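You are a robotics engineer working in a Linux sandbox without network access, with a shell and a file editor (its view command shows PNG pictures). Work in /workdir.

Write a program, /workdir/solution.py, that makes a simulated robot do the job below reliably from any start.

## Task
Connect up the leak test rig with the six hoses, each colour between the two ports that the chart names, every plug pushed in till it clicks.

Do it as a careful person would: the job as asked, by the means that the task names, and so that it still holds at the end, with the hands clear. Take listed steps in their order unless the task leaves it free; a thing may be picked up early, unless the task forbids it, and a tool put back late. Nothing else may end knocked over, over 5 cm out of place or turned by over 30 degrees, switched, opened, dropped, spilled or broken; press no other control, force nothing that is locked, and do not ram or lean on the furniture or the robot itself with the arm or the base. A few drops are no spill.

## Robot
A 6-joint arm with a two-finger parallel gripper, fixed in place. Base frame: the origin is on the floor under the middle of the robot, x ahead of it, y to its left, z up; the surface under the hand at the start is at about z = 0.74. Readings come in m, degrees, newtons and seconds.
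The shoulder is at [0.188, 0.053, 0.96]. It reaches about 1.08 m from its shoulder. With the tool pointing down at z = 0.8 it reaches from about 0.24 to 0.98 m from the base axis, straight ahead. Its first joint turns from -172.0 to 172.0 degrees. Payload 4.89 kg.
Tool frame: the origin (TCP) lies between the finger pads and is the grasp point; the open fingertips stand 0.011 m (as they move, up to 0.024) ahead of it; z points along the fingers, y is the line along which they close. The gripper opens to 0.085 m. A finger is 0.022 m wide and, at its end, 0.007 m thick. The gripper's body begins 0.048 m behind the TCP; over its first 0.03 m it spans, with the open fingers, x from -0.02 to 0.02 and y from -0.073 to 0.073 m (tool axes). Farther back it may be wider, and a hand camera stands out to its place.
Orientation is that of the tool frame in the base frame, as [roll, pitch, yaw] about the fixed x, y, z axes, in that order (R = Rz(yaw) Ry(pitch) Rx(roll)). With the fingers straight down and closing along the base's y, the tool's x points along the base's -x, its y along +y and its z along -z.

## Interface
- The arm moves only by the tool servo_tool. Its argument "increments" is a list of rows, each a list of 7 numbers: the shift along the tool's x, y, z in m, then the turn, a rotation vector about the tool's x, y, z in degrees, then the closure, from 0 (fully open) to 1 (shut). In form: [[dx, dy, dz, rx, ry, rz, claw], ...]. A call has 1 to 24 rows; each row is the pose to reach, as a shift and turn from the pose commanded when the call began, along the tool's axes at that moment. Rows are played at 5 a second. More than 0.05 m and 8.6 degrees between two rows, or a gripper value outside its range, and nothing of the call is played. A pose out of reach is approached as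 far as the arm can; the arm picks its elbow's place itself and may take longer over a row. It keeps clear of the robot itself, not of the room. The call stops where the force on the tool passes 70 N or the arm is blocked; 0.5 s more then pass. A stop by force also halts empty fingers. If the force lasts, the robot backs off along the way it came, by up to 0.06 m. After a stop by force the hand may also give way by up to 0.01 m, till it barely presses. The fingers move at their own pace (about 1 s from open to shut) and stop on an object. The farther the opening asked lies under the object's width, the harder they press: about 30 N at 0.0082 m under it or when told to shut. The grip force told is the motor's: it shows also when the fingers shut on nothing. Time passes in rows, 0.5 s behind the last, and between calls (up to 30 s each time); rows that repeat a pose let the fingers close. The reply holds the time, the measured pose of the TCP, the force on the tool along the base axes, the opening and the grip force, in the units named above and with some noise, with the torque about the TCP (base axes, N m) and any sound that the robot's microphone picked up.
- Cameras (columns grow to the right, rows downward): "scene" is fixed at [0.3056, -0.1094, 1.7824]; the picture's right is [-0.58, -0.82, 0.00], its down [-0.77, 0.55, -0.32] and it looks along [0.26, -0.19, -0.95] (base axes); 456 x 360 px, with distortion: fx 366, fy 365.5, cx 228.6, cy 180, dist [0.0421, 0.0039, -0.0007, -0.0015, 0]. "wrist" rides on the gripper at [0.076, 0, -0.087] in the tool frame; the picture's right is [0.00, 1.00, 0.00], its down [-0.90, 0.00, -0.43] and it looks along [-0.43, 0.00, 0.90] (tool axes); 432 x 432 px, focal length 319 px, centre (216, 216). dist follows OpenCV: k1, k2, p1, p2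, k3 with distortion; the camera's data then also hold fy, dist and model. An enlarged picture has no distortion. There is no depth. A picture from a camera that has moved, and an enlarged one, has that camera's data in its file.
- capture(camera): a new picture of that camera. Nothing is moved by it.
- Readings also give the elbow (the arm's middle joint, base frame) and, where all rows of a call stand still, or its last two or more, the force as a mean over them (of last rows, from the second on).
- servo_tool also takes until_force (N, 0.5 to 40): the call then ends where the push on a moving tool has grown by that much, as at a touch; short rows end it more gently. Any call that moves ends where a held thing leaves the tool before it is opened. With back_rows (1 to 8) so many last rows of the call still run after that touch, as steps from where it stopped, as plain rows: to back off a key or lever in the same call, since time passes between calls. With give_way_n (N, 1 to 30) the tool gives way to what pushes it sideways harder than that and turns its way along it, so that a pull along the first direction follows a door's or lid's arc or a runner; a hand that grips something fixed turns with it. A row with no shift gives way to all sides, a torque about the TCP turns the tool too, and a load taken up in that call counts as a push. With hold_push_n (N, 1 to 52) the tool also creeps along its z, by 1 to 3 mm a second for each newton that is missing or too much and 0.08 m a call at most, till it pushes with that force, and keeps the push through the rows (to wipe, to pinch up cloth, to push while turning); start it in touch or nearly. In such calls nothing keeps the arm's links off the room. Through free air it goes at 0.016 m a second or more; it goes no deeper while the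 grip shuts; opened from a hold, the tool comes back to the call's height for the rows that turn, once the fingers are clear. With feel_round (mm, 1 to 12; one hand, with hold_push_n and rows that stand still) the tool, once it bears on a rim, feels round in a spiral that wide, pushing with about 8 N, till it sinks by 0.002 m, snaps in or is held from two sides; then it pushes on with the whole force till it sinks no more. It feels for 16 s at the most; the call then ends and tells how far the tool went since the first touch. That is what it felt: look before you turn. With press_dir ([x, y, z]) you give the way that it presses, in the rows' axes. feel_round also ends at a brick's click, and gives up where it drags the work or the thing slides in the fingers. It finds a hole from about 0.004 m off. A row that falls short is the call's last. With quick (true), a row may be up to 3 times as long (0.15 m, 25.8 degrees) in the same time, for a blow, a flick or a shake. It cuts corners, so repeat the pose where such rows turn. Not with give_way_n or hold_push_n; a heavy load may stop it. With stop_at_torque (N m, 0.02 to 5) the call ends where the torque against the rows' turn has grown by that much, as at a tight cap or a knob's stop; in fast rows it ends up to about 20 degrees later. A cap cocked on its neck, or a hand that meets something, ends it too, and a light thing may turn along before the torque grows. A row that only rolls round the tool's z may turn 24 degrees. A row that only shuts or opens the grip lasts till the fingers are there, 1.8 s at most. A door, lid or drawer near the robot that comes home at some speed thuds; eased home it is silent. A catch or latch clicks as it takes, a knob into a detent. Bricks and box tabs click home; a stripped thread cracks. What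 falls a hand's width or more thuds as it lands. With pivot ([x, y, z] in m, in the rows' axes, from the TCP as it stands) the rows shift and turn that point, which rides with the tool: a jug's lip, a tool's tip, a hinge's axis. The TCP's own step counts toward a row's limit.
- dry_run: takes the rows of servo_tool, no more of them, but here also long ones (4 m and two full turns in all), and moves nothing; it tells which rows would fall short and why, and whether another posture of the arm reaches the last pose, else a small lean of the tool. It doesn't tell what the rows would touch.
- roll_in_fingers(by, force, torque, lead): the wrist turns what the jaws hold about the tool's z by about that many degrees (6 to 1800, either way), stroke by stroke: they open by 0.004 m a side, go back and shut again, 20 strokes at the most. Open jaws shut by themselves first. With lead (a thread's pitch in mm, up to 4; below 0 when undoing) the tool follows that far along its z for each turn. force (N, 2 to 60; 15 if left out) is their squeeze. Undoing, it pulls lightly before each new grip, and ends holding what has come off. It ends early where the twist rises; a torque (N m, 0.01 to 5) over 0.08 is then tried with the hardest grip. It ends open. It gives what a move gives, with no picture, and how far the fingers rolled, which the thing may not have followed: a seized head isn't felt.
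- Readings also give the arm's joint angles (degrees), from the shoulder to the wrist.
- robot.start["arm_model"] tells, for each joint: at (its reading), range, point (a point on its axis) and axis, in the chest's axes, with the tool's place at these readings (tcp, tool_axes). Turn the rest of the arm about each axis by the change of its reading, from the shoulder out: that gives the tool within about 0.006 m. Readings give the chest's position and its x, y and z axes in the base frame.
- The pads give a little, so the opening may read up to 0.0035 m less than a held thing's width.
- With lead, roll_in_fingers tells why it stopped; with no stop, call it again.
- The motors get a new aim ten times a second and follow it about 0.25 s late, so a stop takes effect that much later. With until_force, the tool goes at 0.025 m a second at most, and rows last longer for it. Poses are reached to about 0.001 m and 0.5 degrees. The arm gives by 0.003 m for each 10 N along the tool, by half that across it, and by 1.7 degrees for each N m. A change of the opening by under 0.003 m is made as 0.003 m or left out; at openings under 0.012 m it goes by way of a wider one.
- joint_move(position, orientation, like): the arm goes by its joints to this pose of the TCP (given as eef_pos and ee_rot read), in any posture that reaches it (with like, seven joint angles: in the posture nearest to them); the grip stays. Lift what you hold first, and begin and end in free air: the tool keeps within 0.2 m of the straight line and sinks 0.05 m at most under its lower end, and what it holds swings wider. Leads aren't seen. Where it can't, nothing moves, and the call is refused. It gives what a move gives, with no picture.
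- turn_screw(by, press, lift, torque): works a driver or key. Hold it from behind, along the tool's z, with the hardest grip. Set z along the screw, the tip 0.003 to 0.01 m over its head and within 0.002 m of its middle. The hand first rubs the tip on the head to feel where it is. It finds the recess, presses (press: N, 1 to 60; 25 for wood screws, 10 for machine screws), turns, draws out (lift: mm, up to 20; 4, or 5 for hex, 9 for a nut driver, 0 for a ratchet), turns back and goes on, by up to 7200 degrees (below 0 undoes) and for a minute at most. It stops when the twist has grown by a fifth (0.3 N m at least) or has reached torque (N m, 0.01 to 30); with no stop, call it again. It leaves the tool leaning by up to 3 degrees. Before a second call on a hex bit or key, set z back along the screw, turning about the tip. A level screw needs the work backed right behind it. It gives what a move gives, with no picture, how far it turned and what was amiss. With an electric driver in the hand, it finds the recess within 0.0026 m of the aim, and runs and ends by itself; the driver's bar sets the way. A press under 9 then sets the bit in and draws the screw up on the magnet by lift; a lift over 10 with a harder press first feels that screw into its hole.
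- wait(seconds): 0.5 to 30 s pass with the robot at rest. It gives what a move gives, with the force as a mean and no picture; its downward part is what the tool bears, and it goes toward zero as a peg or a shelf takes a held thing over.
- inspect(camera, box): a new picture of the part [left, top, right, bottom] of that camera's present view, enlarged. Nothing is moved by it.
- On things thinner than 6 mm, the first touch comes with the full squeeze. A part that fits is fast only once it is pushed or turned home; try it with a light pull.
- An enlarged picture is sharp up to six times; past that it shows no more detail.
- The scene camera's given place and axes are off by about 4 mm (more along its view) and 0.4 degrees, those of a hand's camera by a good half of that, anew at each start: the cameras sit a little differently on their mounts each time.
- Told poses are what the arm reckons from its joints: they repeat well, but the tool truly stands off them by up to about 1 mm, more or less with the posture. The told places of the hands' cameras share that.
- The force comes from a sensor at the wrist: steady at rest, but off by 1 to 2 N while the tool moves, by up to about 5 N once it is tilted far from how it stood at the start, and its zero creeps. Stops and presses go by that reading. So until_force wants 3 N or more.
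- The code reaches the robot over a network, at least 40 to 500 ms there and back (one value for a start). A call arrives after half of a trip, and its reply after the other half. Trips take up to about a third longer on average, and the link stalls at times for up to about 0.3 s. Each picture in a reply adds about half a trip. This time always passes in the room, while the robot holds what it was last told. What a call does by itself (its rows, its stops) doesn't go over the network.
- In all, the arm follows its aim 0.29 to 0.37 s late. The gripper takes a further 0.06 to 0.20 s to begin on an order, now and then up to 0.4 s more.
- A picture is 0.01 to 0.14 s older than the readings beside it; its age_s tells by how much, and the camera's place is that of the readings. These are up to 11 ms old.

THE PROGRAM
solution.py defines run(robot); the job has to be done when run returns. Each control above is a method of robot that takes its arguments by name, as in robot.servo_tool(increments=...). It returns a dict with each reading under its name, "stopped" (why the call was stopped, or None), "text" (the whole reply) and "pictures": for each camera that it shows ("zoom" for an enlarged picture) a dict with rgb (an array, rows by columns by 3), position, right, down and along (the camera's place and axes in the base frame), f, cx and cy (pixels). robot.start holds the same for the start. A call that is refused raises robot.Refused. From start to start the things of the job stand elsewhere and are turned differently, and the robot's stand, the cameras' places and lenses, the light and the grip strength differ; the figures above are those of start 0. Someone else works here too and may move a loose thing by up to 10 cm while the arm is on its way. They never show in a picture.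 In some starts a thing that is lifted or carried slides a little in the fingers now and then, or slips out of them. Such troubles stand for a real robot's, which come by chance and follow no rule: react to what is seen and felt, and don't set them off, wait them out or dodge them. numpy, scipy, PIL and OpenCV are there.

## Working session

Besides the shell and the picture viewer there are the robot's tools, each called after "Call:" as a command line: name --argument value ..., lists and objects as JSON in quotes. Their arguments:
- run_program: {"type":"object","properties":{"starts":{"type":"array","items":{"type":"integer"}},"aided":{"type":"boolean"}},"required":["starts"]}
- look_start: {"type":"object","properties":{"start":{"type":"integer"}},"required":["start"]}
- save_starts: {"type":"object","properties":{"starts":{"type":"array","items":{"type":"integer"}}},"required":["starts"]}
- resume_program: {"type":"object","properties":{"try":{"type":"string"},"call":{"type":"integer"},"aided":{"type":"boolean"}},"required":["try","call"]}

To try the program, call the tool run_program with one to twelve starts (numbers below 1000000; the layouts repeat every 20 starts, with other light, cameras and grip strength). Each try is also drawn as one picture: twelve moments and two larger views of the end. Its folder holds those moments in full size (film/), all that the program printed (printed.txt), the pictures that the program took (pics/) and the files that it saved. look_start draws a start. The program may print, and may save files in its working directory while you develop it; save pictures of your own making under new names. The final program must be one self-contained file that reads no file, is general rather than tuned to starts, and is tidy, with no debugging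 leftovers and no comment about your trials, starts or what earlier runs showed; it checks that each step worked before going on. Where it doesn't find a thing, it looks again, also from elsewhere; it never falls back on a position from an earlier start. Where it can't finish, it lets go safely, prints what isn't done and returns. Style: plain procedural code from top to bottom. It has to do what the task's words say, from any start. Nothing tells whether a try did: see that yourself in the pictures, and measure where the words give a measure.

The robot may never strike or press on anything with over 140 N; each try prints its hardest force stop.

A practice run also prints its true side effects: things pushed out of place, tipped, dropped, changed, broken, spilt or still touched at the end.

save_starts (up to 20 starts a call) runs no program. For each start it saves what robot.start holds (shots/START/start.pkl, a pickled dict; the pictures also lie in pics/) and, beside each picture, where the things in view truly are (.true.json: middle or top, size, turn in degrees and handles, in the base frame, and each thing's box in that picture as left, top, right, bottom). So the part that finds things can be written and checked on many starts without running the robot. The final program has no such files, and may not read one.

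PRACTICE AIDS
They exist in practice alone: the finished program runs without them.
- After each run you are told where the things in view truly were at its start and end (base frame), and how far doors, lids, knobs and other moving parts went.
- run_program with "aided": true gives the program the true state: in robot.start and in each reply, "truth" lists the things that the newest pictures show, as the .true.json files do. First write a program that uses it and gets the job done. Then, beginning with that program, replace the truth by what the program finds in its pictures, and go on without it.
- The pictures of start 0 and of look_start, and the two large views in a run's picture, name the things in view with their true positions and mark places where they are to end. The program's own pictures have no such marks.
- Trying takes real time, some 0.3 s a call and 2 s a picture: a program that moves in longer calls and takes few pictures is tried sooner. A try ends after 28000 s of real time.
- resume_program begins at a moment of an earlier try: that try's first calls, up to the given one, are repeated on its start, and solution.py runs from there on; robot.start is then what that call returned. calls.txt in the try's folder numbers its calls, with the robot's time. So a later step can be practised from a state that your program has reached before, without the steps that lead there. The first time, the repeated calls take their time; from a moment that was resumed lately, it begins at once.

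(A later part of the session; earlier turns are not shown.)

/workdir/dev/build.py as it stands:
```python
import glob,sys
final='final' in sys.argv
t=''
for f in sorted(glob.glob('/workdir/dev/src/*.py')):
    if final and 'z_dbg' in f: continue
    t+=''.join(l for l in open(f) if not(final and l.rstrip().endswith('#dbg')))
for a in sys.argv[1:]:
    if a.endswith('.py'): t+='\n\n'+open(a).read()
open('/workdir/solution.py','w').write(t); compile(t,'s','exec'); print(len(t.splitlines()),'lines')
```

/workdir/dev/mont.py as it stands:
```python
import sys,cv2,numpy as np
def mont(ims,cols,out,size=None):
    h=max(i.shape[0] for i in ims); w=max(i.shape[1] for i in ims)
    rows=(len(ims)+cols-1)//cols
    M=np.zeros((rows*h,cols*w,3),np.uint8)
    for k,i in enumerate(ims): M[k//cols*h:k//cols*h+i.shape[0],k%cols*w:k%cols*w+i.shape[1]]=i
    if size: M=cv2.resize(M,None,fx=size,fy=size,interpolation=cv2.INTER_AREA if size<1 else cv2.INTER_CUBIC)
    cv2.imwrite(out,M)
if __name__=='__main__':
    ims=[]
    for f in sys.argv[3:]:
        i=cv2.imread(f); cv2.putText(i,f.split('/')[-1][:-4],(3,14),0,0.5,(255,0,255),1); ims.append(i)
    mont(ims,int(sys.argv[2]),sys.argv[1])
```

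```bash
cd /workdir/dev; grep -c ELBOW ../runs/049*/log.txt; grep -h ELBOW ../runs/049*/log.txt | head; python3 sm.py 049_start673,049_start674,049_start679,049_start671,049_start664,049_start667 -f | cut -c1-330; grep -h " lean " ../runs/049_start67[34]/log.txt | awk '{printf "%.0f/%.3f ", $3, $4+0.709}'
```

```text
../runs/049_start664/log.txt:0
../runs/049_start667/log.txt:0
../runs/049_start671/log.txt:0
../runs/049_start673/log.txt:0
../runs/049_start674/log.txt:0
../runs/049_start679/log.txt:0
== 049_start673
adjust 50 0.304 [-2.186 1.968 0.836 -0.372 -3.631 -2.844] [0.213 0.948 0.781] 45.025 0.538
names 0 3 8 10 4 1 7 5 2 6 11 9 min -0.75 margin 1.67 white 224.0 216.0 210.0
#35 connect orange: 0.91/0.90 s0.616 d0.009 z0.7482 yaw36 pitch-0.5 roll-2 c0.00 c0.00 LAND 10 [0.48 0.18] | h0.81(1.1,0.8,-0.5,p2) INJECT tip FAILED
#54 connect green: 0.84/0.83 s0.194 d0.155 z0.7465 yaw73 pitch-1.0 roll-8 c0.00 c0.00 !stop:2: the held thing left the too FAILED
#57 connect green: 0.88/0.88 s0.218 d0.073 z0.7482 yaw40 pitch0.5 roll-8 c0.00 c0.00 | h0.77(1.1,0.8,-1.1,p0) t1.6 | h0.77(-0.0,-0.2,0.8,p-0) INJECT tip FAILED
seats 0.80/1.2 0.92/1.2 0.92/1.0 0.91/1.0 0.93/1.2 0.92/1.2 0.89/1.5 0.86/1.2 0.80/1.2 0.89/1.5 0.92/1.2 0.91/1.0
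== 049_start674
adjust 51 0.338 [-1.989 -0.99 -3.195 0.015 -6.62 1.201] [0.872 0.02 0.781] 0.038 0.538
names 0 3 8 10 4 1 7 5 2 6 11 9 min -0.79 margin 1.69 white 193.0 192.0 189.0
#38 connect yellow: 0.90/0.89 s0.274 d0.105 z0.7475 yaw6 pitch0.5 roll0 c0.00 c0.00 LAND 1 [0.08 0.18] | h0.86(1.2,0.8,-1.0,p1) INJECT tip FAILED
#57 connect blue: 0.86/0.80 s0.237 d0.121 z0.7475 yaw-60 pitch0.0 roll-44 c0.02 c0.00 | h0.79(3.6,1.0,-0.7,p2) t1.7 | h0.76(0.0,0.0,1.5,p-0) INJECT tip FAILED !thud
#62 free blue: DRAG [0.161 0.133] [0.021 0.147]
#63 free blue: RELAY  !POP LAND 2 [0.2 0.2] UNHOOK  | h0.86(-0.8,0.5,-1.1,p1) t0.1 | h0.79(-0.0,0.5,0.5,p4) S p12.9 pull-5.8
seats 0.86/1.2 0.94/1.2 0.89/1.2 0.85/1.5 0.88/2.0 0.87/1.5 0.81/1.2 0.85/1.0 0.89/1.0 0.89/0.8 0.89/1.0 0.89/0.8 0.86/1.0 0.94/1.5 0.88/1.2 0.86/1.5 0.88/1.8 0.89/1.2 0.81/1.2 0.86/1.0 0.89/1.0 0.88/1.0 0.89/1.2 0.89/0.8
== 049_start679
adjust 51 0.505 [-1.846 -1.254 1.625 3.665 1.398 -1.837] [ 0.77 -0.032 0.781] 0.006 0.539
names 0 3 8 10 4 1 7 5 2 6 11 9 min -0.75 margin 1.62 white 217.0 204.0 191.0
#38 connect yellow: 0.89/0.89 s0.304 d0.058 z0.7480 yaw1 pitch0.0 roll88 c0.00 c0.00 LAND 1 [0.08 0.18] | h0.76(1.0,-1.2,-0.6,p0) INJECT tip FAILED
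#57 connect blue: 0.84/0.78 s0.238 d0.123 z0.7482 yaw-60 pitch-0.5 roll72 c0.00 c0.00 | h0.78(0.6,-0.7,-0.2,p2) t1.3 | h0.77(0.0,0.0,0.5,p0) INJECT tip FAILED !thud
#62 free blue: DRAG [0.188 0.098] [0.2 0.197] !POP
#63 connect blue: 0.88/0.87 s0.210 d0.055 z0.7485 yaw-26 pitch-1.0 roll16 c0.53 MISSED 
#65 free blue: RELAY  !POP LAND 2 [0.2 0.2] UNHOOK  | h0.83(-0.8,-1.0,-0.5,p1) t0.4 | h0.83(-0.0,-0.5,-0.8,p1) S p13.1 pull-6.0
#120 connect yellow: 0.69/0.49 s0.158 d0.034 z0.7480 yaw-14 pitch-1.5 roll14 c0.02 cNone MISSED 
#123 free yellow: DRAG [0.126 0.145] [-0.001 0.203] !down5.1
#124 connect yellow: 0.67/0.46 s0.157 d0.035 z0.7495 yaw-14 pitch-1.5 roll30 c0.05 cNone MISSED 
#127 free yellow: RELAY  !POP LAND 1 [0.08 0.18] UNHOOK  | h0.75(-2.4,-1.2,0.5,p0) t-1.1 | h0.78(0.0,0.0,-1.0,p2) S p12.7 pull-6.1
seats 0.87/1.5 0.93/1.5 0.90/1.5 0.91/1.8 -0.67/-3.5 -0.32/-2.8 -0.63/-4.0 0.93/1.5 0.80/1.5 0.84/1.5 0.88/1.5 0.87/1.2 0.90/1.5 0.88/1.5 0.86/1.2 0.92/1.2 0.90/1.8 0.88/1.8 0.91/1.8 0.91/1.2 0.81/1.5 0.81/1.5 0.90/1.5 0.88/1.8 0.90/1.8 0.86/1.8
== 049_start671
adjust 49 0.425 [ 1.589 1.727 0.987 -6.837 -0.224 1.852] [0.87 0.069 0.781] 0.020 0.538
names 0 3 8 10 4 1 7 5 2 6 11 9 min -1.00 margin 1.59 white 173.0 173.0 168.0
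#35 connect yellow: 0.92/0.91 s0.303 d0.101 z0.7475 yaw-12 pitch-0.5 roll60 c0.33 c0.08 LAND 1 [0.08 0.18] | h0.75(0.6,-0.5,-0.3,p0) INJECT tip FAILED
#57 connect blue: 0.83/0.77 s0.238 d0.119 z0.7473 yaw-60 pitch0.0 roll-44 c0.05 c0.00 | h0.74(1.3,-0.3,-0.6,p1) t2.3 | h0.72(0.0,0.0,1.5,p-0) INJECT tip FAILED !thud
#62 free blue: DRAG [0.187 0.094] [0.203 0.193]
#63 free blue: RELAY  !POP LAND 2 [0.2 0.2] UNHOOK  | h0.76(-0.4,-0.5,-1.0,p2) t0.8 | h0.76(0.0,-0.2,0.0,p-0) ROCK [-0. 3. 0.] S p14.3 pull-6.7
seats 0.87/1.5 0.94/1.2 0.88/1.2 0.84/1.5 0.88/4.0 0.89/1.2 0.80/1.5 0.87/1.5 0.90/1.0 0.89/1.0 0.90/1.0 0.87/0.8 0.87/1.5 0.94/1.5 0.87/1.2 0.85/1.5 0.89/2.0 0.89/0.8 0.77/1.2 0.86/1.5 0.89/1.0 0.89/1.0 0.89/1.0 0.89/0.8
== 049_start664
adjust 49 0.479 [-2.049 -0.682 0.38 -2.959 -4.435 1.227] [0.565 0.595 0.781] 44.949 0.538
names 0 3 8 10 4 1 7 5 2 6 11 9 min -0.75 margin 1.61 white 201.0 192.0 180.0
#35 connect yellow: 0.89/0.89 s0.297 d0.056 z0.7473 yaw-1 pitch-0.5 roll30 c0.00 c0.00 LAND 1 [0.08 0.18] | h0.78(1.2,1.8,-0.7,p0) INJECT tip FAILED
#54 connect blue: 0.84/0.78 s0.239 d0.132 z0.7485 yaw-63 pitch-1.0 roll-44 c0.02 c0.00 | h0.73(3.0,1.8,-1.1,p2) t1.3 | h0.73(-0.0,0.2,1.0,p0) INJECT tip FAILED !thud
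#59 free blue: DRAG [0.166 0.138] [0.026 0.152]
#60 free blue: RELAY  !POP LAND 2 [0.2 0.2] UNHOOK  | h0.81(-0.3,1.8,-0.8,p4) t1.0 | h0.81(0.0,-0.2,0.0,p0) S p12.7 pull-7.3
#81 connect orange: 0.91/0.91 s0.471 d0.168 z0.7475 yaw-2 pitch0.0 roll28 c0.00 c0.00 LAND 8 [0.4 0.18] !stop:2: the held thing left the too FAILED
#94 park black: 0.90/0.88 s-0.042 d0.128 z0.7462 yaw-18 pitch0.5 roll62 c0.00 c0.00 PARK [-0.15 0.19] !stop:2: the held thing left the too
seats 0.86/1.8 0.95/1.8 0.90/1.5 0.86/1.5 0.90/2.5 0.89/1.2 0.80/1.0 0.82/1.8 0.87/1.5 0.89/1.0 0.93/1.2 0.90/0.8 0.87/1.5 0.94/1.8 0.89/1.8 0.88/1.5 0.91/2.0 0.91/1.2 0.79/1.2 0.82/1.2 0.88/1.2 0.88/1.2 0.94/1.0 0.89/0.5
== 049_start667
adjust 51 0.563 [ 0.976 -1.577 -0.156 -0.289 -3.308 -7.078] [0.87 0.119 0.78 ] -0.003 0.538
names 0 3 8 10 4 1 7 5 2 6 11 9 min -0.83 margin 1.56 white 199.0 195.0 189.0
#38 connect yellow: 0.90/0.90 s0.288 d0.081 z0.7470 yaw18 pitch0.0 roll0 c0.00 c0.00 LAND 1 [0.08 0.18] | h0.81(1.9,-0.2,-0.9,p0) INJECT tip FAILED
#57 connect blue: 0.86/0.80 s0.235 d0.118 z0.7475 yaw-58 pitch0.0 roll-46 c0.00 c0.00 | h0.73(2.0,0.0,-0.6,p2) t1.7 | h0.72(0.0,0.2,1.2,p-1) INJECT tip FAILED !thud
#62 free blue: DRAG [0.174 0.092] [0.264 0.138]
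#63 connect blue: 0.74/0.57 s0.192 d0.042 z0.7475 yaw-13 pitch-0.5 roll14 c0.07 cNone MISSED 
#66 connect blue: 0.75/0.58 s0.192 d0.042 z0.7472 yaw-13 pitch-0.5 roll12 c0.07 cNone MISSED 
#69 free blue: RELAY  !POP LAND 2 [0.2 0.2] UNHOOK  | h0.84(-0.6,-0.3,-0.7,p0) t0.8 | h0.84(-0.0,0.2,0.8,p-0) S p12.6 pull-8.2
seats 0.88/1.2 0.94/1.5 0.91/1.0 0.86/1.2 0.90/4.2 0.93/1.5 0.79/1.2 0.78/1.2 0.89/1.5 0.89/1.0 0.91/1.2 0.86/0.8 0.87/1.5 0.94/1.5 0.92/1.2 0.84/1.2 0.89/1.8 0.92/1.2 0.79/1.0 0.78/1.2 0.88/1.0 0.88/1.2 0.93/1.0 0.88/1.0
21/0.709 22/0.709 13/0.709 14/0.709 44/0.709 8/0.709 7/0.709 14/0.709 15/0.709 14/0.709 15/0.709 15/0.709 -14/0.786 16/0.709 15/0.709 15/0.709 15/0.709 13/0.738 14/0.734 14/0.709 14/0.709 13/0.759 14/0.757 15/0.709 15/0.709 19/0.773 20/0.771 15/0.709 15/0.709 10/0.709 12/0.709 44/0.709 14/0.709 15/0.709 14/0.709 15/0.709 13/0.709 13/0.709 13/0.709 -17/0.819 14/0.709 10/0.709 13/0.709 13/0.709 9/0.709 8/0.709 13/0.709 14/0.709 13/0.718 13/0.719 14/0.770 15/0.766 16/0.735 17/0.731 20/0.772 20/0.772 
```

```bash
cd /workdir/dev; for s in 671 667; do grep -A22 "REPRESS" ../runs/049_start$s/log.txt | cut -c1-170 | head -60; done; grep -h -B3 -A3 "pop" ../runs/049_start671/log.txt | cut -c1-200
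```

```text
1841.0 REPRESS 4
1845.0    mv 15 {} [0.8317, -0.1225, 0.8588] [1.3, -0.3, 0.3] 0.023  
1847.1    mv 2 {'until_force': 6} [0.8327, -0.1216, 0.8297] [1.2, 0.0, 0.4] 0.023  
1848.2    mv 1 {'until_force': 5} [0.8361, -0.1227, 0.8183] [1.7, -0.2, 0.6] 0.023  
1850.9    mv 10 {'until_force': 4} [0.8407, -0.1229, 0.8012] [1.4, 0.5, 0.3] 0.023  
1850.9 down [0.258 0.507 0.196]
1852.4    mv 2 {} [0.8408, -0.1213, 0.8011] [2.0, 3.2, 0.1] 0.014  
1852.4 shut 0.014 37.700
1853.9    mv 4 {} [0.8419, -0.1212, 0.8014] [-7.5, 2.5, 2.0] 0.014  
1853.9 stop 8 8.799 841.857
1855.4    mv 4 {} [0.8435, -0.1213, 0.8018] [-14.9, 1.6, 3.3] 0.014  
1855.4 stop 17 16.199 843.457
1856.7    mv 3 {} [0.8436, -0.1214, 0.8018] [-17.8, 3.2, 5.2] 0.014  
1856.7 stop 17 19.099 843.557
1858.2    mv 4 {} [0.8433, -0.1213, 0.8014] [-1.0, 1.7, 1.1] 0.014  
1858.2 stop 9 2.299 843.257
1859.5    mv 3 {} [0.8433, -0.1214, 0.8014] [-3.4, 3.2, 1.5] 0.014  
1859.5 stop 3 4.699 843.257
1860.8    mv 3 {} [0.8431, -0.1213, 0.8013] [3.4, 1.3, 0.6] 0.014  
1860.8 stop 0 -2.101 843.057
1862.0    mv 2 {} [0.8424, -0.1221, 0.8012] [1.2, 0.0, 0.6] 0.023  
1864.0    mv 6 {} [0.8027, -0.1218, 0.9398] [1.6, -0.2, 0.4] 0.023  
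1865.8    mv 6 {} [0.8345, 0.0699, 0.944] [1.3, 0.0, -0.1] 0.085  
2344.3 REPRESS 4
2349.0    mv 15 {} [0.8322, -0.071, 0.8578] [-0.3, 0.4, 0.9] 0.023  
2351.3    mv 2 {'until_force': 6} [0.832, -0.0707, 0.8279] [-0.4, 0.1, 0.9] 0.023  
2352.8    mv 1 {'until_force': 5} [0.8358, -0.0711, 0.8184] [-0.3, 0.1, 1.1] 0.023  
2356.0    mv 11 {'until_force': 4} [0.8391, -0.0716, 0.7988] [-0.6, -0.1, 1.2] 0.023  
2356.0 down [-0.945  0.5   -0.753]
2357.8    mv 2 {} [0.8392, -0.0711, 0.7989] [-0.3, 2.3, 1.5] 0.014  
2357.8 shut 0.014 33.000
2359.5    mv 4 {} [0.8402, -0.0711, 0.7991] [-9.1, 1.2, 3.4] 0.014  
2359.5 stop 8 8.800 840.203
2361.3    mv 4 {} [0.8417, -0.071, 0.7995] [-15.1, 2.1, 4.8] 0.014  
2361.3 stop 17 14.800 841.703
2362.9    mv 3 {} [0.8418, -0.071, 0.7996] [-18.8, 2.4, 5.4] 0.014  
2362.9 stop 17 18.500 841.803
2364.8    mv 4 {} [0.8416, -0.071, 0.7993] [-6.7, 2.0, 3.3] 0.014  
2364.8 stop 9 6.400 841.603
2366.3    mv 3 {} [0.8415, -0.0711, 0.7992] [-2.6, 2.2, 2.1] 0.014  
2366.3 stop 3 2.300 841.503
2367.9    mv 3 {} [0.8414, -0.071, 0.7991] [-0.7, 0.6, 1.2] 0.014  
2367.9 stop 0 0.400 841.403
2369.7    mv 2 {} [0.841, -0.0713, 0.7994] [-0.2, 0.3, 0.8] 0.023  
2371.6    mv 5 {} [0.7998, -0.0712, 0.9392] [-0.2, -0.2, 1.4] 0.023  
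2374.7    mv 6 {} [0.8325, 0.119, 0.9432] [-0.2, -0.4, 0.9] 0.085  
1008.3 down [-0.129 -0.869  0.196]
1009.8    mv 2 {} [0.8442, -0.0262, 0.8012] [0.6, -1.1, 1.2] 0.016  
1009.8 shut 0.016 37.500
1013.8    mv 12 {'until_force': 25} [0.8135, -0.0275, 0.8006] [1.0, -0.7, 1.0] 0.016  pop
1013.8 LAND 2 [0.2 0.2]
1017.5    mv 4 {'until_force': 7} [0.8059, -0.0272, 0.8698] [1.0, -1.2, 0.5] 0.016  
1027.4    mv 7 {'until_force': 7} [0.7214, -0.0278, 1.0797] [0.9, -0.9, 0.3] 0.016  
```

```bash
cd /workdir/dev; python3 build.py final; cp ../solution.py final_c.py; awk 'length>120' ../solution.py; grep -n -E "dbg|note\(|keep\(|open\(|pickle|truth" ../solution.py; python3 -m pyflakes ../solution.py 2>&1 | head; diff final_b.py final_c.py
```

```text
1347 lines
python3.13: No module named pyflakes
22a23,24
> ARM_ROOT = np.array([0.06, 0.0, 0.96])
> LONGEST_SPAN = 0.809
63a66,84
> def overstretch(target, spare=0.0):
>     """By how much the upper arm and forearm would have to span more than they do with the elbow a little bent."""
>     p, R = target
>     wrist = p - R[:, 2] * 0.242 - ARM_ROOT
>     left = heading(yaw_of(wrist) + 90 - np.degrees(np.arcsin(0.134 / max(0.134, np.linalg.norm(wrist[:2])))))
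>     span = np.linalg.norm(wrist - left * 0.134 - unit(np.cross(R[:, 2], left)) * 0.1)
>     return max(0.0, span + spare - LONGEST_SPAN)
> 
> 
> def within_bounds(S, target):
>     """The pose, drawn in till the arm stays in its room and short of full stretch, where it would jerk."""
>     p, R = target
>     if "ports" in S:
>         p = p + heading(S["yaw"] + 90) * overhang(S, target)
>     for _ in range(3):
>         p = p - heading(yaw_of(p)) * overstretch((p, R))
>     return p, R
> 
> 
67,70c88,89
<     for q, Q in targets:
<         if "ports" in S:
<             q = q + heading(S["yaw"] + 90) * overhang(S, (q, Q))
<         p, R = path[-1]
---
>     for target in targets:
>         (p, R), (q, Q) = path[-1], within_bounds(S, target)
80,81c99,102
<         if "left the tool" in stop or "blocked" in stop:
<             print("The arm was blocked." if "blocked" in stop else "A hose slipped out of the fingers.")
---
>         if "left the tool" in stop:
>             print("A hose slipped out of the fingers.")
>         elif "blocked" in stop or "passed its limit" in stop:
>             print(f"The arm met something at {S['reply']['eef_pos']}, {S['reply']['time_s']} s in.")
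98c119,120
<     return not S["robot"].dry_run(increments=[row_to(S, pose(S), target)]).get("would fall short")
---
>     rows = [row_to(S, pose(S), target)]
>     return not overstretch(target, 0.003) and not S["robot"].dry_run(increments=rows).get("would fall short")
710a733,738
> def easy_lean(S, colour):
>     """The hand's best lean for the push, which is greater where the ports are at the end of the arm's reach."""
>     pushes = [(S["ports"][port] + UP * FINGERTIP, tool_axes(S["yaw"], 10)) for port in S["chart"][colour]]
>     return 20 if any(overstretch(push) for push in pushes) else 15
> 
> 
716c744,745
<     for lean in (15, 12, 20, 26):
---
>     for extra in (0, -3, 5, 11):
>         lean = easy_lean(S, plug["colour"]) + extra
720,721c749
<                 cost = crowding(pictures, target) + 0.003 * abs(lean - 15) + 10 * abs(back - 0.003)
<                 grips.append((cost, target))
---
>                 grips.append((crowding(pictures, target) + 0.003 * abs(extra) + 10 * abs(back - 0.003), target))
855c883
<     if np.linalg.norm(pose(S)[0] - p) > 0.005:
---
>     if np.linalg.norm(pose(S)[0] - p) > 0.0023:
1010,1013c1038,1046
<     """Hold the tip just before the point, and note the force that the wrist reads there."""
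<     target = tool_for(held, point - heading(S["yaw"]) * (TIP + 0.005), S["yaw"])
<     move(S, target, until_force=6)
<     move(S, target, rest=2)
---
>     """Hold the tip just before the point, and note the force that the wrist reads there.
> 
>     False if the plug isn't seen in the fingers, or sits so askew that the hand would be at the rig or out of reach.
>     """
>     ahead = heading(S["yaw"])
>     p, R = tool_for(held, point - ahead * (TIP + 0.005), S["yaw"])
>     lean = np.degrees(np.arcsin(R[:, 2] @ ahead))
>     fit = held["seen"] and holding(S) and 3 < lean < 42 and not overstretch((p + ahead * 0.024, R))
>     lined_up = fit and move(S, (p, R), until_force=6) and move(S, (p, R), rest=2)
1014a1048
>     return lined_up
1084c1118
<         if not (held["seen"] and holding(S)):
---
>         if not line_up(S, held, hole + UP * 0.007):
1086d1119
<         line_up(S, held, hole + UP * 0.007)
1093c1126,1127
<         line_up(S, held, hole)
---
>         if not line_up(S, held, hole):
>             break
1121c1155
<     target = grip_pose(plug, 15, 0.004)
---
>     target = grip_pose(plug, easy_lean(S, plug["colour"]), 0.004)
```

Call:
run_program --starts '[710,711,712,713,714,715,716,717,718,719]'

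```text
start 710: the program ran to its end; ended at 1845 s after 1093 calls; force stops 0; side effects: none; picture: runs/050_start710/film.png
truly, at the start (base frame, m): red hose middle [0.631, 0.022, 0.744]; red hose plug middle [0.714, 0.096, 0.747], turned -65.0 degrees; red hose plug middle [0.741, 0.038, 0.747], turned -65.0 degrees; yellow hose middle [0.645, -0.196, 0.744]; yellow hose plug middle [0.74, -0.14, 0.747], turned -76.0 degrees; yellow hose plug middle [0.755, -0.202, 0.747], turned -76.0 degrees; blue hose middle [0.659, 0.198, 0.744]; blue hose plug middle [0.751, 0.258, 0.747], turned -73.0 degrees; blue hose plug middle [0.769, 0.197, 0.747], turned -73.0 degrees; green hose middle [0.63, -0.101, 0.744]; green hose plug middle [0.709, -0.024, 0.747], turned -63.0 degrees; green hose plug middle [0.738, -0.081, 0.747], turned -63.0 degrees; orange hose middle [0.644, -0.467, 0.744]; orange hose plug middle [0.733, -0.401, 0.747], turned -71.0 degrees; orange hose plug middle [0.754, -0.461, 0.747], turned -70.0 degrees; black hose middle [0.585, -0.307, 0.744]
truly, at the end (base frame, m): red hose middle [0.708, 0.093, 0.764]; red hose plug middle [0.807, 0.169, 0.78], turned -89.0 degrees; red hose plug middle [0.807, 0.016, 0.78], turned -91.0 degrees; yellow hose middle [0.706, 0.046, 0.766]; yellow hose plug middle [0.807, 0.111, 0.78], turned -90.0 degrees; yellow hose plug middle [0.807, -0.022, 0.78], turned -91.0 degrees; blue hose middle [0.715, -0.032, 0.769]; blue hose plug middle [0.807, 0.073, 0.78], turned -88.0 degrees; blue hose plug middle [0.808, -0.138, 0.78], turned -91.0 degrees; green hose middle [0.704, -0.127, 0.766]; green hose plug middle [0.808, -0.081, 0.78], turned -90.0 degrees; green hose plug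 middle [0.807, -0.177, 0.779], turned -89.0 degrees; orange hose middle [0.706, -0.271, 0.763]; orange hose plug middle [0.808, -0.215, 0.78], turned -90.0 degrees; orange hose plug middle [0.808, -0.33, 0.78], turned -90.0 degrees; black hose middle [0.704, -0.32, 0.767]
A hose slipped out of the fingers.
A hose slipped out of the fingers.
All six hoses are connected as the chart says.

start 711: the program ran to its end; ended at 1502 s after 907 calls; force stops 0; side effects: none; picture: runs/050_start711/film.png
truly, at the start (base frame, m): red hose middle [0.655, 0.021, 0.744]; red hose plug middle [0.764, 0.005, 0.747], turned -115.0 degrees; red hose plug middle [0.737, -0.053, 0.747], turned -115.0 degrees; yellow hose middle [0.668, -0.248, 0.746]; yellow hose plug middle [0.774, -0.235, 0.747], turned -101.0 degrees; yellow hose plug middle [0.772, -0.285, 0.748], turned -94.0 degrees; blue hose middle [0.714, 0.153, 0.744]; blue hose plug middle [0.824, 0.159, 0.747], turned -104.0 degrees; blue hose plug middle [0.809, 0.096, 0.747], turned -104.0 degrees; green hose middle [0.674, -0.141, 0.744]; green hose plug middle [0.78, -0.122, 0.747], turned -99.0 degrees; green hose plug middle [0.777, -0.186, 0.747], turned -98.0 degrees; orange hose middle [0.593, -0.475, 0.744]; orange hose plug middle [0.699, -0.443, 0.747], turned -90.0 degrees; orange hose plug middle [0.699, -0.507, 0.747], turned -90.0 degrees; black hose middle [0.716, -0.273, 0.744]
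truly, at the end (base frame, m): red hose middle [0.758, -0.007, 0.765]; red hose plug middle [0.857, 0.069, 0.78], turned -90.0 degrees; red hose plug middle [0.857, -0.085, 0.78], turned -90.0 degrees; yellow hose middle [0.756, -0.054, 0.767]; yellow hose plug middle [0.857, 0.011, 0.78], turned -90.0 degrees; yellow hose plug middle [0.857, -0.123, 0.78], turned -91.0 degrees; blue hose middle [0.765, -0.132, 0.769]; blue hose plug middle [0.857, -0.027, 0.78], turned -89.0 degrees; blue hose plug middle [0.857, -0.238, 0.78], turned -92.0 degrees; green hose middle [0.754, -0.228, 0.768]; green hose plug middle [0.857, -0.181, 0.78], turned -90.0 degrees; green hose plug middle [0.857, -0.277, 0.78], turned -91.0 degrees; orange hose middle [0.755, -0.372, 0.765]; orange hose plug middle [0.857, -0.315, 0.78], turned -90.0 degrees; orange hose plug middle [0.857, -0.431, 0.78], turned -90.0 degrees; black hose middle [0.754, -0.42, 0.767]
All six hoses are connected as the chart says.

start 712: the program ran to its end; ended at 2372 s after 1309 calls; force stops 0; side effects: none; picture: runs/050_start712/film.png
truly, at the start (base frame, m): red hose middle [0.45, 0.474, 0.744]; red hose plug middle [0.534, 0.55, 0.747], turned -71.0 degrees; red hose plug middle [0.555, 0.49, 0.747], turned -71.0 degrees; yellow hose middle [0.647, 0.313, 0.744]; yellow hose plug middle [0.722, 0.395, 0.747], turned -61.0 degrees; yellow hose plug middle [0.753, 0.339, 0.747], turned -61.0 degrees; blue hose middle [0.348, 0.492, 0.744]; blue hose plug middle [0.422, 0.573, 0.747], turned -59.0 degrees; blue hose plug middle [0.455, 0.518, 0.747], turned -59.0 degrees; green hose middle [0.504, 0.354, 0.744]; green hose plug middle [0.599, 0.41, 0.747], turned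 -76.0 degrees; green hose plug middle [0.614, 0.348, 0.747], turned -76.0 degrees; orange hose middle [0.768, 0.134, 0.744]; orange hose plug middle [0.861, 0.185, 0.747], turned -79.0 degrees; orange hose plug middle [0.88, 0.13, 0.747], turned -77.0 degrees; black hose middle [0.647, 0.277, 0.748]
truly, at the end (base frame, m): red hose middle [0.511, 0.492, 0.762]; red hose plug middle [0.522, 0.62, 0.78], turned -44.0 degrees; red hose plug middle [0.631, 0.511, 0.78], turned -46.0 degrees; yellow hose middle [0.539, 0.459, 0.765]; yellow hose plug middle [0.563, 0.579, 0.78], turned -45.0 degrees; yellow hose plug middle [0.658, 0.484, 0.78], turned -46.0 degrees; blue hose middle [0.6, 0.412, 0.768]; blue hose plug middle [0.59, 0.552, 0.78], turned -44.0 degrees; blue hose plug middle [0.74, 0.402, 0.78], turned -46.0 degrees; green hose middle [0.659, 0.336, 0.768]; green hose plug middle [0.699, 0.443, 0.78], turned -45.0 degrees; green hose plug middle [0.767, 0.375, 0.78], turned -46.0 degrees; orange hose middle [0.761, 0.236, 0.766]; orange hose plug middle [0.794, 0.348, 0.78], turned -45.0 degrees; orange hose plug middle [0.876, 0.266, 0.78], turned -46.0 degrees; black hose middle [0.795, 0.2, 0.773]
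A hose slipped out of the fingers.
A hose slipped out of the fingers.
All six hoses are connected as the chart says.

start 713: the program ran to its end; ended at 1728 s after 974 calls; force stops 0; side effects: none; picture: runs/050_start713/film.png
truly, at the start (base frame, m): red hose middle [0.14, 0.797, 0.752]; red hose plug middle [0.228, 0.863, 0.747], turned -73.0 degrees; red hose plug middle [0.247, 0.802, 0.747], turned -73.0 degrees; yellow hose middle [0.361, 0.587, 0.744]; yellow hose plug middle [0.387, 0.696, 0.747], turned -28.0 degrees; yellow hose plug middle [0.436, 0.663, 0.747], turned -28.0 degrees; blue hose middle [0.075, 0.709, 0.744]; blue hose plug middle [0.107, 0.814, 0.747], turned -34.0 degrees; blue hose plug middle [0.16, 0.779, 0.747], turned -34.0 degrees; green hose middle [0.223, 0.646, 0.744]; green hose plug middle [0.269, 0.747, 0.747], turned -42.0 degrees; green hose plug middle [0.317, 0.704, 0.747], turned -42.0 degrees; orange hose middle [0.596, 0.411, 0.744]; orange hose plug middle [0.58, 0.52, 0.747], turned -9.0 degrees; orange hose plug middle [0.643, 0.51, 0.747], turned -9.0 degrees; black hose middle [0.443, 0.507, 0.744]
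truly, at the end (base frame, m): red hose middle [0.19, 0.81, 0.775]; red hose plug middle [0.204, 0.938, 0.78], turned -44.0 degrees; red hose plug middle [0.313, 0.829, 0.78], turned -46.0 degrees; yellow hose middle [0.221, 0.777, 0.766]; yellow hose plug middle [0.245, 0.897, 0.78], turned -45.0 degrees; yellow hose plug middle [0.339, 0.802, 0.78], turned -46.0 degrees; blue hose middle [0.282, 0.73, 0.768]; blue hose plug middle [0.272, 0.87, 0.78], turned -44.0 degrees; blue hose plug middle [0.421, 0.72, 0.78], turned -46.0 degrees; green hose middle [0.343, 0.653, 0.765]; green hose plug middle [0.381, 0.761, 0.78], turned -44.0 degrees; green hose plug middle [0.449, 0.693, 0.78], turned -45.0 degrees; orange hose middle [0.444, 0.552, 0.767]; orange hose plug middle [0.476, 0.666, 0.78], turned -45.0 degrees; orange hose plug middle [0.557, 0.584, 0.78], turned -45.0 degrees; black hose middle [0.478, 0.518, 0.766]
A hose slipped out of the fingers.
A hose slipped out of the fingers.
All six hoses are connected as the chart says.

start 714: the program ran to its end; ended at 1620 s after 995 calls; force stops 0; side effects: none; picture: runs/050_start714/film.png
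truly, at the start (base frame, m): red hose middle [0.693, -0.117, 0.744]; red hose plug middle [0.766, -0.036, 0.747], turned -59.0 degrees; red hose plug middle [0.795, -0.081, 0.747], turned -54.0 degrees; yellow hose middle [0.666, -0.296, 0.744]; yellow hose plug middle [0.77, -0.254, 0.747], turned -84.0 degrees; yellow hose plug middle [0.774, -0.322, 0.747], turned -86.0 degrees; blue hose middle [0.729, 0.029, 0.744]; blue hose plug middle [0.831, 0.07, 0.747], turned -85.0 degrees; blue hose plug middle [0.836, 0.006, 0.747], turned -85.0 degrees; green hose middle [0.714, -0.261, 0.749]; green hose plug middle [0.816, -0.313, 0.747], turned 80.0 degrees; green hose plug middle [0.823, -0.227, 0.747], turned 90.0 degrees; orange hose middle [0.625, -0.529, 0.744]; orange hose plug middle [0.735, -0.525, 0.747], turned -105.0 degrees; orange hose plug middle [0.719, -0.586, 0.747], turned -105.0 degrees; black hose middle [0.627, -0.428, 0.744]
truly, at the end (base frame, m): red hose middle [0.758, -0.058, 0.765]; red hose plug middle [0.857, 0.019, 0.78], turned -89.0 degrees; red hose plug middle [0.857, -0.134, 0.78], turned -91.0 degrees; yellow hose middle [0.756, -0.104, 0.766]; yellow hose plug middle [0.857, -0.039, 0.78], turned -90.0 degrees; yellow hose plug middle [0.858, -0.173, 0.78], turned -90.0 degrees; blue hose middle [0.766, -0.182, 0.769]; blue hose plug middle [0.857, -0.077, 0.78], turned -88.0 degrees; blue hose plug middle [0.858, -0.288, 0.78], turned -91.0 degrees; green hose middle [0.754, -0.279, 0.773]; green hose plug middle [0.858, -0.327, 0.78], turned 90.0 degrees; green hose plug middle [0.858, -0.231, 0.78], turned 90.0 degrees; orange hose middle [0.755, -0.421, 0.765]; orange hose plug middle [0.858, -0.365, 0.78], turned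 -90.0 degrees; orange hose plug middle [0.858, -0.481, 0.78], turned -90.0 degrees; black hose middle [0.754, -0.47, 0.767]
A hose slipped out of the fingers.
All six hoses are connected as the chart says.

start 715: the program ran to its end; ended at 1589 s after 987 calls; force stops 0; side effects: none; picture: runs/050_start715/film.png
truly, at the start (base frame, m): red hose middle [0.564, -0.059, 0.744]; red hose plug middle [0.671, -0.07, 0.747], turned -112.0 degrees; red hose plug middle [0.658, -0.114, 0.747], turned -104.0 degrees; yellow hose middle [0.582, -0.371, 0.747]; yellow hose plug middle [0.666, -0.299, 0.747], turned -66.0 degrees; yellow hose plug middle [0.692, -0.359, 0.748], turned -67.0 degrees; blue hose middle [0.49, 0.116, 0.746]; blue hose plug middle [0.591, 0.098, 0.749], turned 90.0 degrees; blue hose plug middle [0.576, 0.068, 0.747], turned 50.0 degrees; green hose middle [0.495, -0.203, 0.744]; green hose plug middle [0.601, -0.175, 0.747], turned -92.0 degrees; green hose plug middle [0.599, -0.239, 0.747], turned -92.0 degrees; orange hose middle [0.556, -0.557, 0.744]; orange hose plug middle [0.666, -0.547, 0.747], turned -102.0 degrees; orange hose plug middle [0.653, -0.61, 0.747], turned -102.0 degrees; black hose middle [0.538, -0.39, 0.746]
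truly, at the end (base frame, m): red hose middle [0.608, -0.056, 0.764]; red hose plug middle [0.707, 0.019, 0.78], turned -90.0 degrees; red hose plug middle [0.707, -0.135, 0.78], turned -90.0 degrees; yellow hose middle [0.606, -0.105, 0.766]; yellow hose plug middle [0.707, -0.039, 0.78], turned -90.0 degrees; yellow hose plug middle [0.707, -0.173, 0.78], turned -90.0 degrees; blue hose middle [0.616, -0.183, 0.772]; blue hose plug middle [0.707, -0.289, 0.78], turned 89.0 degrees; blue hose plug middle [0.707, -0.077, 0.78], turned 91.0 degrees; green hose middle [0.604, -0.277, 0.77]; green hose plug middle [0.707, -0.231, 0.78], turned -90.0 degrees; green hose plug middle [0.707, -0.327, 0.78], turned -90.0 degrees; orange hose middle [0.605, -0.422, 0.764]; orange hose plug middle [0.707, -0.365, 0.78], turned -90.0 degrees; orange hose plug middle [0.707, -0.481, 0.78], turned -90.0 degrees; black hose middle [0.604, -0.47, 0.767]
All six hoses are connected as the chart says.

start 716: the program ran to its end; ended at 1713 s after 956 calls; force stops 0; side effects: none; picture: runs/050_start716/film.png
truly, at the start (base frame, m): red hose middle [0.665, -0.014, 0.744]; red hose plug middle [0.747, 0.06, 0.747], turned -65.0 degrees; red hose plug middle [0.775, 0.002, 0.747], turned -65.0 degrees; yellow hose middle [0.665, -0.225, 0.744]; yellow hose plug middle [0.772, -0.196, 0.747], turned -92.0 degrees; yellow hose plug middle [0.77, -0.26, 0.747], turned -92.0 degrees; blue hose middle [0.574, 0.173, 0.744]; blue hose plug middle [0.684, 0.164, 0.747], turned -112.0 degrees; blue hose plug middle [0.661, 0.104, 0.747], turned -112.0 degrees; green hose middle [0.68, -0.113, 0.744]; green hose plug middle [0.776, -0.059, 0.747],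 turned -78.0 degrees; green hose plug middle [0.789, -0.122, 0.747], turned -78.0 degrees; orange hose middle [0.672, -0.436, 0.744]; orange hose plug middle [0.782, -0.451, 0.747], turned -114.0 degrees; orange hose plug middle [0.755, -0.509, 0.747], turned -114.0 degrees; black hose middle [0.627, -0.342, 0.744]
truly, at the end (base frame, m): red hose middle [0.708, 0.042, 0.765]; red hose plug middle [0.807, 0.119, 0.78], turned -89.0 degrees; red hose plug middle [0.807, -0.035, 0.78], turned -90.0 degrees; yellow hose middle [0.706, -0.004, 0.767]; yellow hose plug middle [0.807, 0.061, 0.78], turned -90.0 degrees; yellow hose plug middle [0.807, -0.073, 0.78], turned -91.0 degrees; blue hose middle [0.715, -0.082, 0.77]; blue hose plug middle [0.807, 0.023, 0.78], turned -89.0 degrees; blue hose plug middle [0.807, -0.189, 0.78], turned -91.0 degrees; green hose middle [0.704, -0.177, 0.768]; green hose plug middle [0.807, -0.131, 0.78], turned -90.0 degrees; green hose plug middle [0.807, -0.227, 0.78], turned -91.0 degrees; orange hose middle [0.705, -0.322, 0.765]; orange hose plug middle [0.807, -0.265, 0.78], turned -90.0 degrees; orange hose plug middle [0.807, -0.381, 0.78], turned -90.0 degrees; black hose middle [0.704, -0.37, 0.767]
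All six hoses are connected as the chart says.

start 717: the program ran to its end; ended at 2795 s after 1323 calls; force stops 0; side effects: none; picture: runs/050_start717/film.png
truly, at the start (base frame, m): red hose middle [0.621, -0.055, 0.744]; red hose plug middle [0.719, 0.0, 0.747], turned -76.0 degrees; red hose plug middle [0.729, -0.063, 0.747], turned -77.0 degrees; yellow hose middle [0.586, -0.297, 0.745]; yellow hose plug middle [0.694, -0.268, 0.747], turned -105.0 degrees; yellow hose plug middle [0.678, -0.33, 0.747], turned -105.0 degrees; blue hose middle [0.621, 0.045, 0.744]; blue hose plug middle [0.702, 0.116, 0.747], turned -67.0 degrees; blue hose plug middle [0.732, 0.06, 0.747], turned -66.0 degrees; green hose middle [0.627, -0.191, 0.744]; green hose plug middle [0.717, -0.128, 0.747], turned -72.0 degrees; green hose plug middle [0.737, -0.189, 0.747], turned -72.0 degrees; orange hose middle [0.523, -0.466, 0.744]; orange hose plug middle [0.63, -0.438, 0.747], turned -92.0 degrees; orange hose plug middle [0.627, -0.502, 0.747], turned -92.0 degrees; black hose middle [0.497, -0.317, 0.746]
truly, at the end (base frame, m): red hose middle [0.664, -0.082, 0.766]; red hose plug middle [0.757, 0.018, 0.78], turned -88.0 degrees; red hose plug middle [0.757, -0.135, 0.779], turned -88.0 degrees; yellow hose middle [0.659, -0.098, 0.764]; yellow hose plug middle [0.757, -0.038, 0.78], turned -91.0 degrees; yellow hose plug middle [0.757, -0.172, 0.78], turned -93.0 degrees; blue hose middle [0.666, -0.181, 0.769]; blue hose plug middle [0.757, -0.288, 0.78], turned -91.0 degrees; green hose middle [0.654, -0.278, 0.767]; green hose plug middle [0.758, -0.231, 0.78], turned -90.0 degrees; green hose plug middle [0.758, -0.327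, 0.78], turned -90.0 degrees; orange hose middle [0.655, -0.422, 0.766]; orange hose plug middle [0.758, -0.365, 0.78], turned -90.0 degrees; orange hose plug middle [0.758, -0.481, 0.78], turned -90.0 degrees; black hose middle [0.654, -0.47, 0.767]; black hose plug middle [0.758, -0.423, 0.78], turned -90.0 degrees
All six hoses are connected as the chart says.

start 718: the program ran to its end; ended at 2525 s after 1302 calls; force stops 0; side effects: none; picture: runs/050_start718/film.png
truly, at the start (base frame, m): red hose middle [0.664, 0.132, 0.744]; red hose plug middle [0.775, 0.127, 0.747], turned -109.0 degrees; red hose plug middle [0.753, 0.067, 0.747], turned -109.0 degrees; yellow hose middle [0.611, -0.161, 0.746]; yellow hose plug middle [0.704, -0.102, 0.747], turned -75.0 degrees; yellow hose plug middle [0.721, -0.164, 0.747], turned -74.0 degrees; blue hose middle [0.574, 0.237, 0.745]; blue hose plug middle [0.677, 0.2, 0.747], turned -127.0 degrees; blue hose plug middle [0.636, 0.144, 0.748], turned -129.0 degrees; green hose middle [0.678, -0.022, 0.744]; green hose plug middle [0.78, 0.019, 0.747], turned -85.0 degrees; green hose plug middle [0.786, -0.045, 0.747], turned -85.0 degrees; orange hose middle [0.627, -0.413, 0.744]; orange hose plug middle [0.73, -0.374, 0.747], turned -86.0 degrees; orange hose plug middle [0.734, -0.438, 0.747], turned -86.0 degrees; black hose middle [0.584, -0.213, 0.746]
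truly, at the end (base frame, m): red hose middle [0.708, 0.094, 0.766]; red hose plug middle [0.807, 0.169, 0.78], turned -89.0 degrees; red hose plug middle [0.807, 0.016, 0.78], turned -91.0 degrees; yellow hose middle [0.706, 0.046, 0.767]; yellow hose plug middle [0.807, 0.111, 0.78], turned -89.0 degrees; yellow hose plug middle [0.807, -0.022, 0.78], turned -91.0 degrees; blue hose middle [0.716, -0.032, 0.769]; blue hose plug middle [0.807, 0.073, 0.78], turned -88.0 degrees; blue hose plug middle [0.808, -0.138, 0.78], turned -91.0 degrees; green hose middle [0.704, -0.128, 0.767]; green hose plug middle [0.807, -0.081, 0.78], turned -90.0 degrees; green hose plug middle [0.808, -0.177, 0.78], turned -90.0 degrees; orange hose middle [0.705, -0.27, 0.767]; orange hose plug middle [0.808, -0.215, 0.78], turned -89.0 degrees; orange hose plug middle [0.807, -0.33, 0.78], turned -91.0 degrees; black hose middle [0.718, -0.299, 0.773]
A hose slipped out of the fingers.
A hose slipped out of the fingers.
All six hoses are connected as the chart says.

start 719: the program ran to its end; ended at 1994 s after 1001 calls; force stops 0; side effects: none; picture: runs/050_start719/film.png
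truly, at the start (base frame, m): red hose middle [0.635, -0.013, 0.744]; red hose plug middle [0.742, -0.041, 0.747], turned -122.0 degrees; red hose plug middle [0.708, -0.096, 0.747], turned -122.0 degrees; yellow hose middle [0.613, -0.368, 0.744]; yellow hose plug middle [0.718, -0.334, 0.747], turned -89.0 degrees; yellow hose plug middle [0.719, -0.398, 0.747], turned -89.0 degrees; blue hose middle [0.509, -0.125, 0.744]; blue hose plug middle [0.597, -0.06, 0.747], turned -70.0 degrees; blue hose plug middle [0.619, -0.12, 0.747], turned -70.0 degrees; green hose middle [0.566, -0.277, 0.744]; green hose plug middle [0.654, -0.211, 0.747], turned -70.0 degrees; green hose plug middle [0.676, -0.271, 0.747], turned -70.0 degrees; orange hose middle [0.579, -0.625, 0.744]; orange hose plug middle [0.683, -0.588, 0.747], turned -87.0 degrees; orange hose plug middle [0.686, -0.652, 0.747], turned -87.0 degrees; black hose middle [0.63, -0.5, 0.744]
truly, at the end (base frame, m): red hose middle [0.658, -0.108, 0.766]; red hose plug middle [0.757, -0.031, 0.78], turned -90.0 degrees; red hose plug middle [0.758, -0.185, 0.78], turned -90.0 degrees; yellow hose middle [0.656, -0.154, 0.767]; yellow hose plug middle [0.757, -0.089, 0.78], turned -90.0 degrees; yellow hose plug middle [0.757, -0.222, 0.78], turned -91.0 degrees; blue hose middle [0.665, -0.231, 0.77]; blue hose plug middle [0.757, -0.127, 0.78], turned -89.0 degrees; blue hose plug middle [0.757, -0.338, 0.78], turned -92.0 degrees; green hose middle [0.654, -0.327, 0.768]; green hose plug middle [0.758, -0.281, 0.78], turned -90.0 degrees; green hose plug middle [0.758, -0.376, 0.78], turned -91.0 degrees; orange hose middle [0.655, -0.472, 0.766]; orange hose plug middle [0.758, -0.415, 0.78],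 turned -90.0 degrees; orange hose plug middle [0.758, -0.531, 0.78], turned -90.0 degrees; black hose middle [0.654, -0.519, 0.768]
A hose slipped out of the fingers.
All six hoses are connected as the chart says.
```

```bash
cd /workdir/dev; cat v3.py; python3 v3.py 050
```

```text
import sys,glob,cv2,re
from mont import mont
ims=[]
for d in sorted(glob.glob('/workdir/runs/%s_*'%sys.argv[1])):
    F=sorted(glob.glob(d+'/pics/*_zoom.png'),key=lambda f:int(re.search(r'(\d+)_zoom',f)[1]))[-12:]
    for k,f in enumerate(F):
        i=cv2.resize(cv2.imread(f)[::-1,::-1][:340,70:362],None,fx=0.45,fy=0.45,interpolation=cv2.INTER_AREA)
        if k==0: cv2.putText(i,d[-3:],(2,148),0,0.5,(0,0,255),2)
        ims.append(i)
mont(ims,12,'/workdir/pics/a.png')
```

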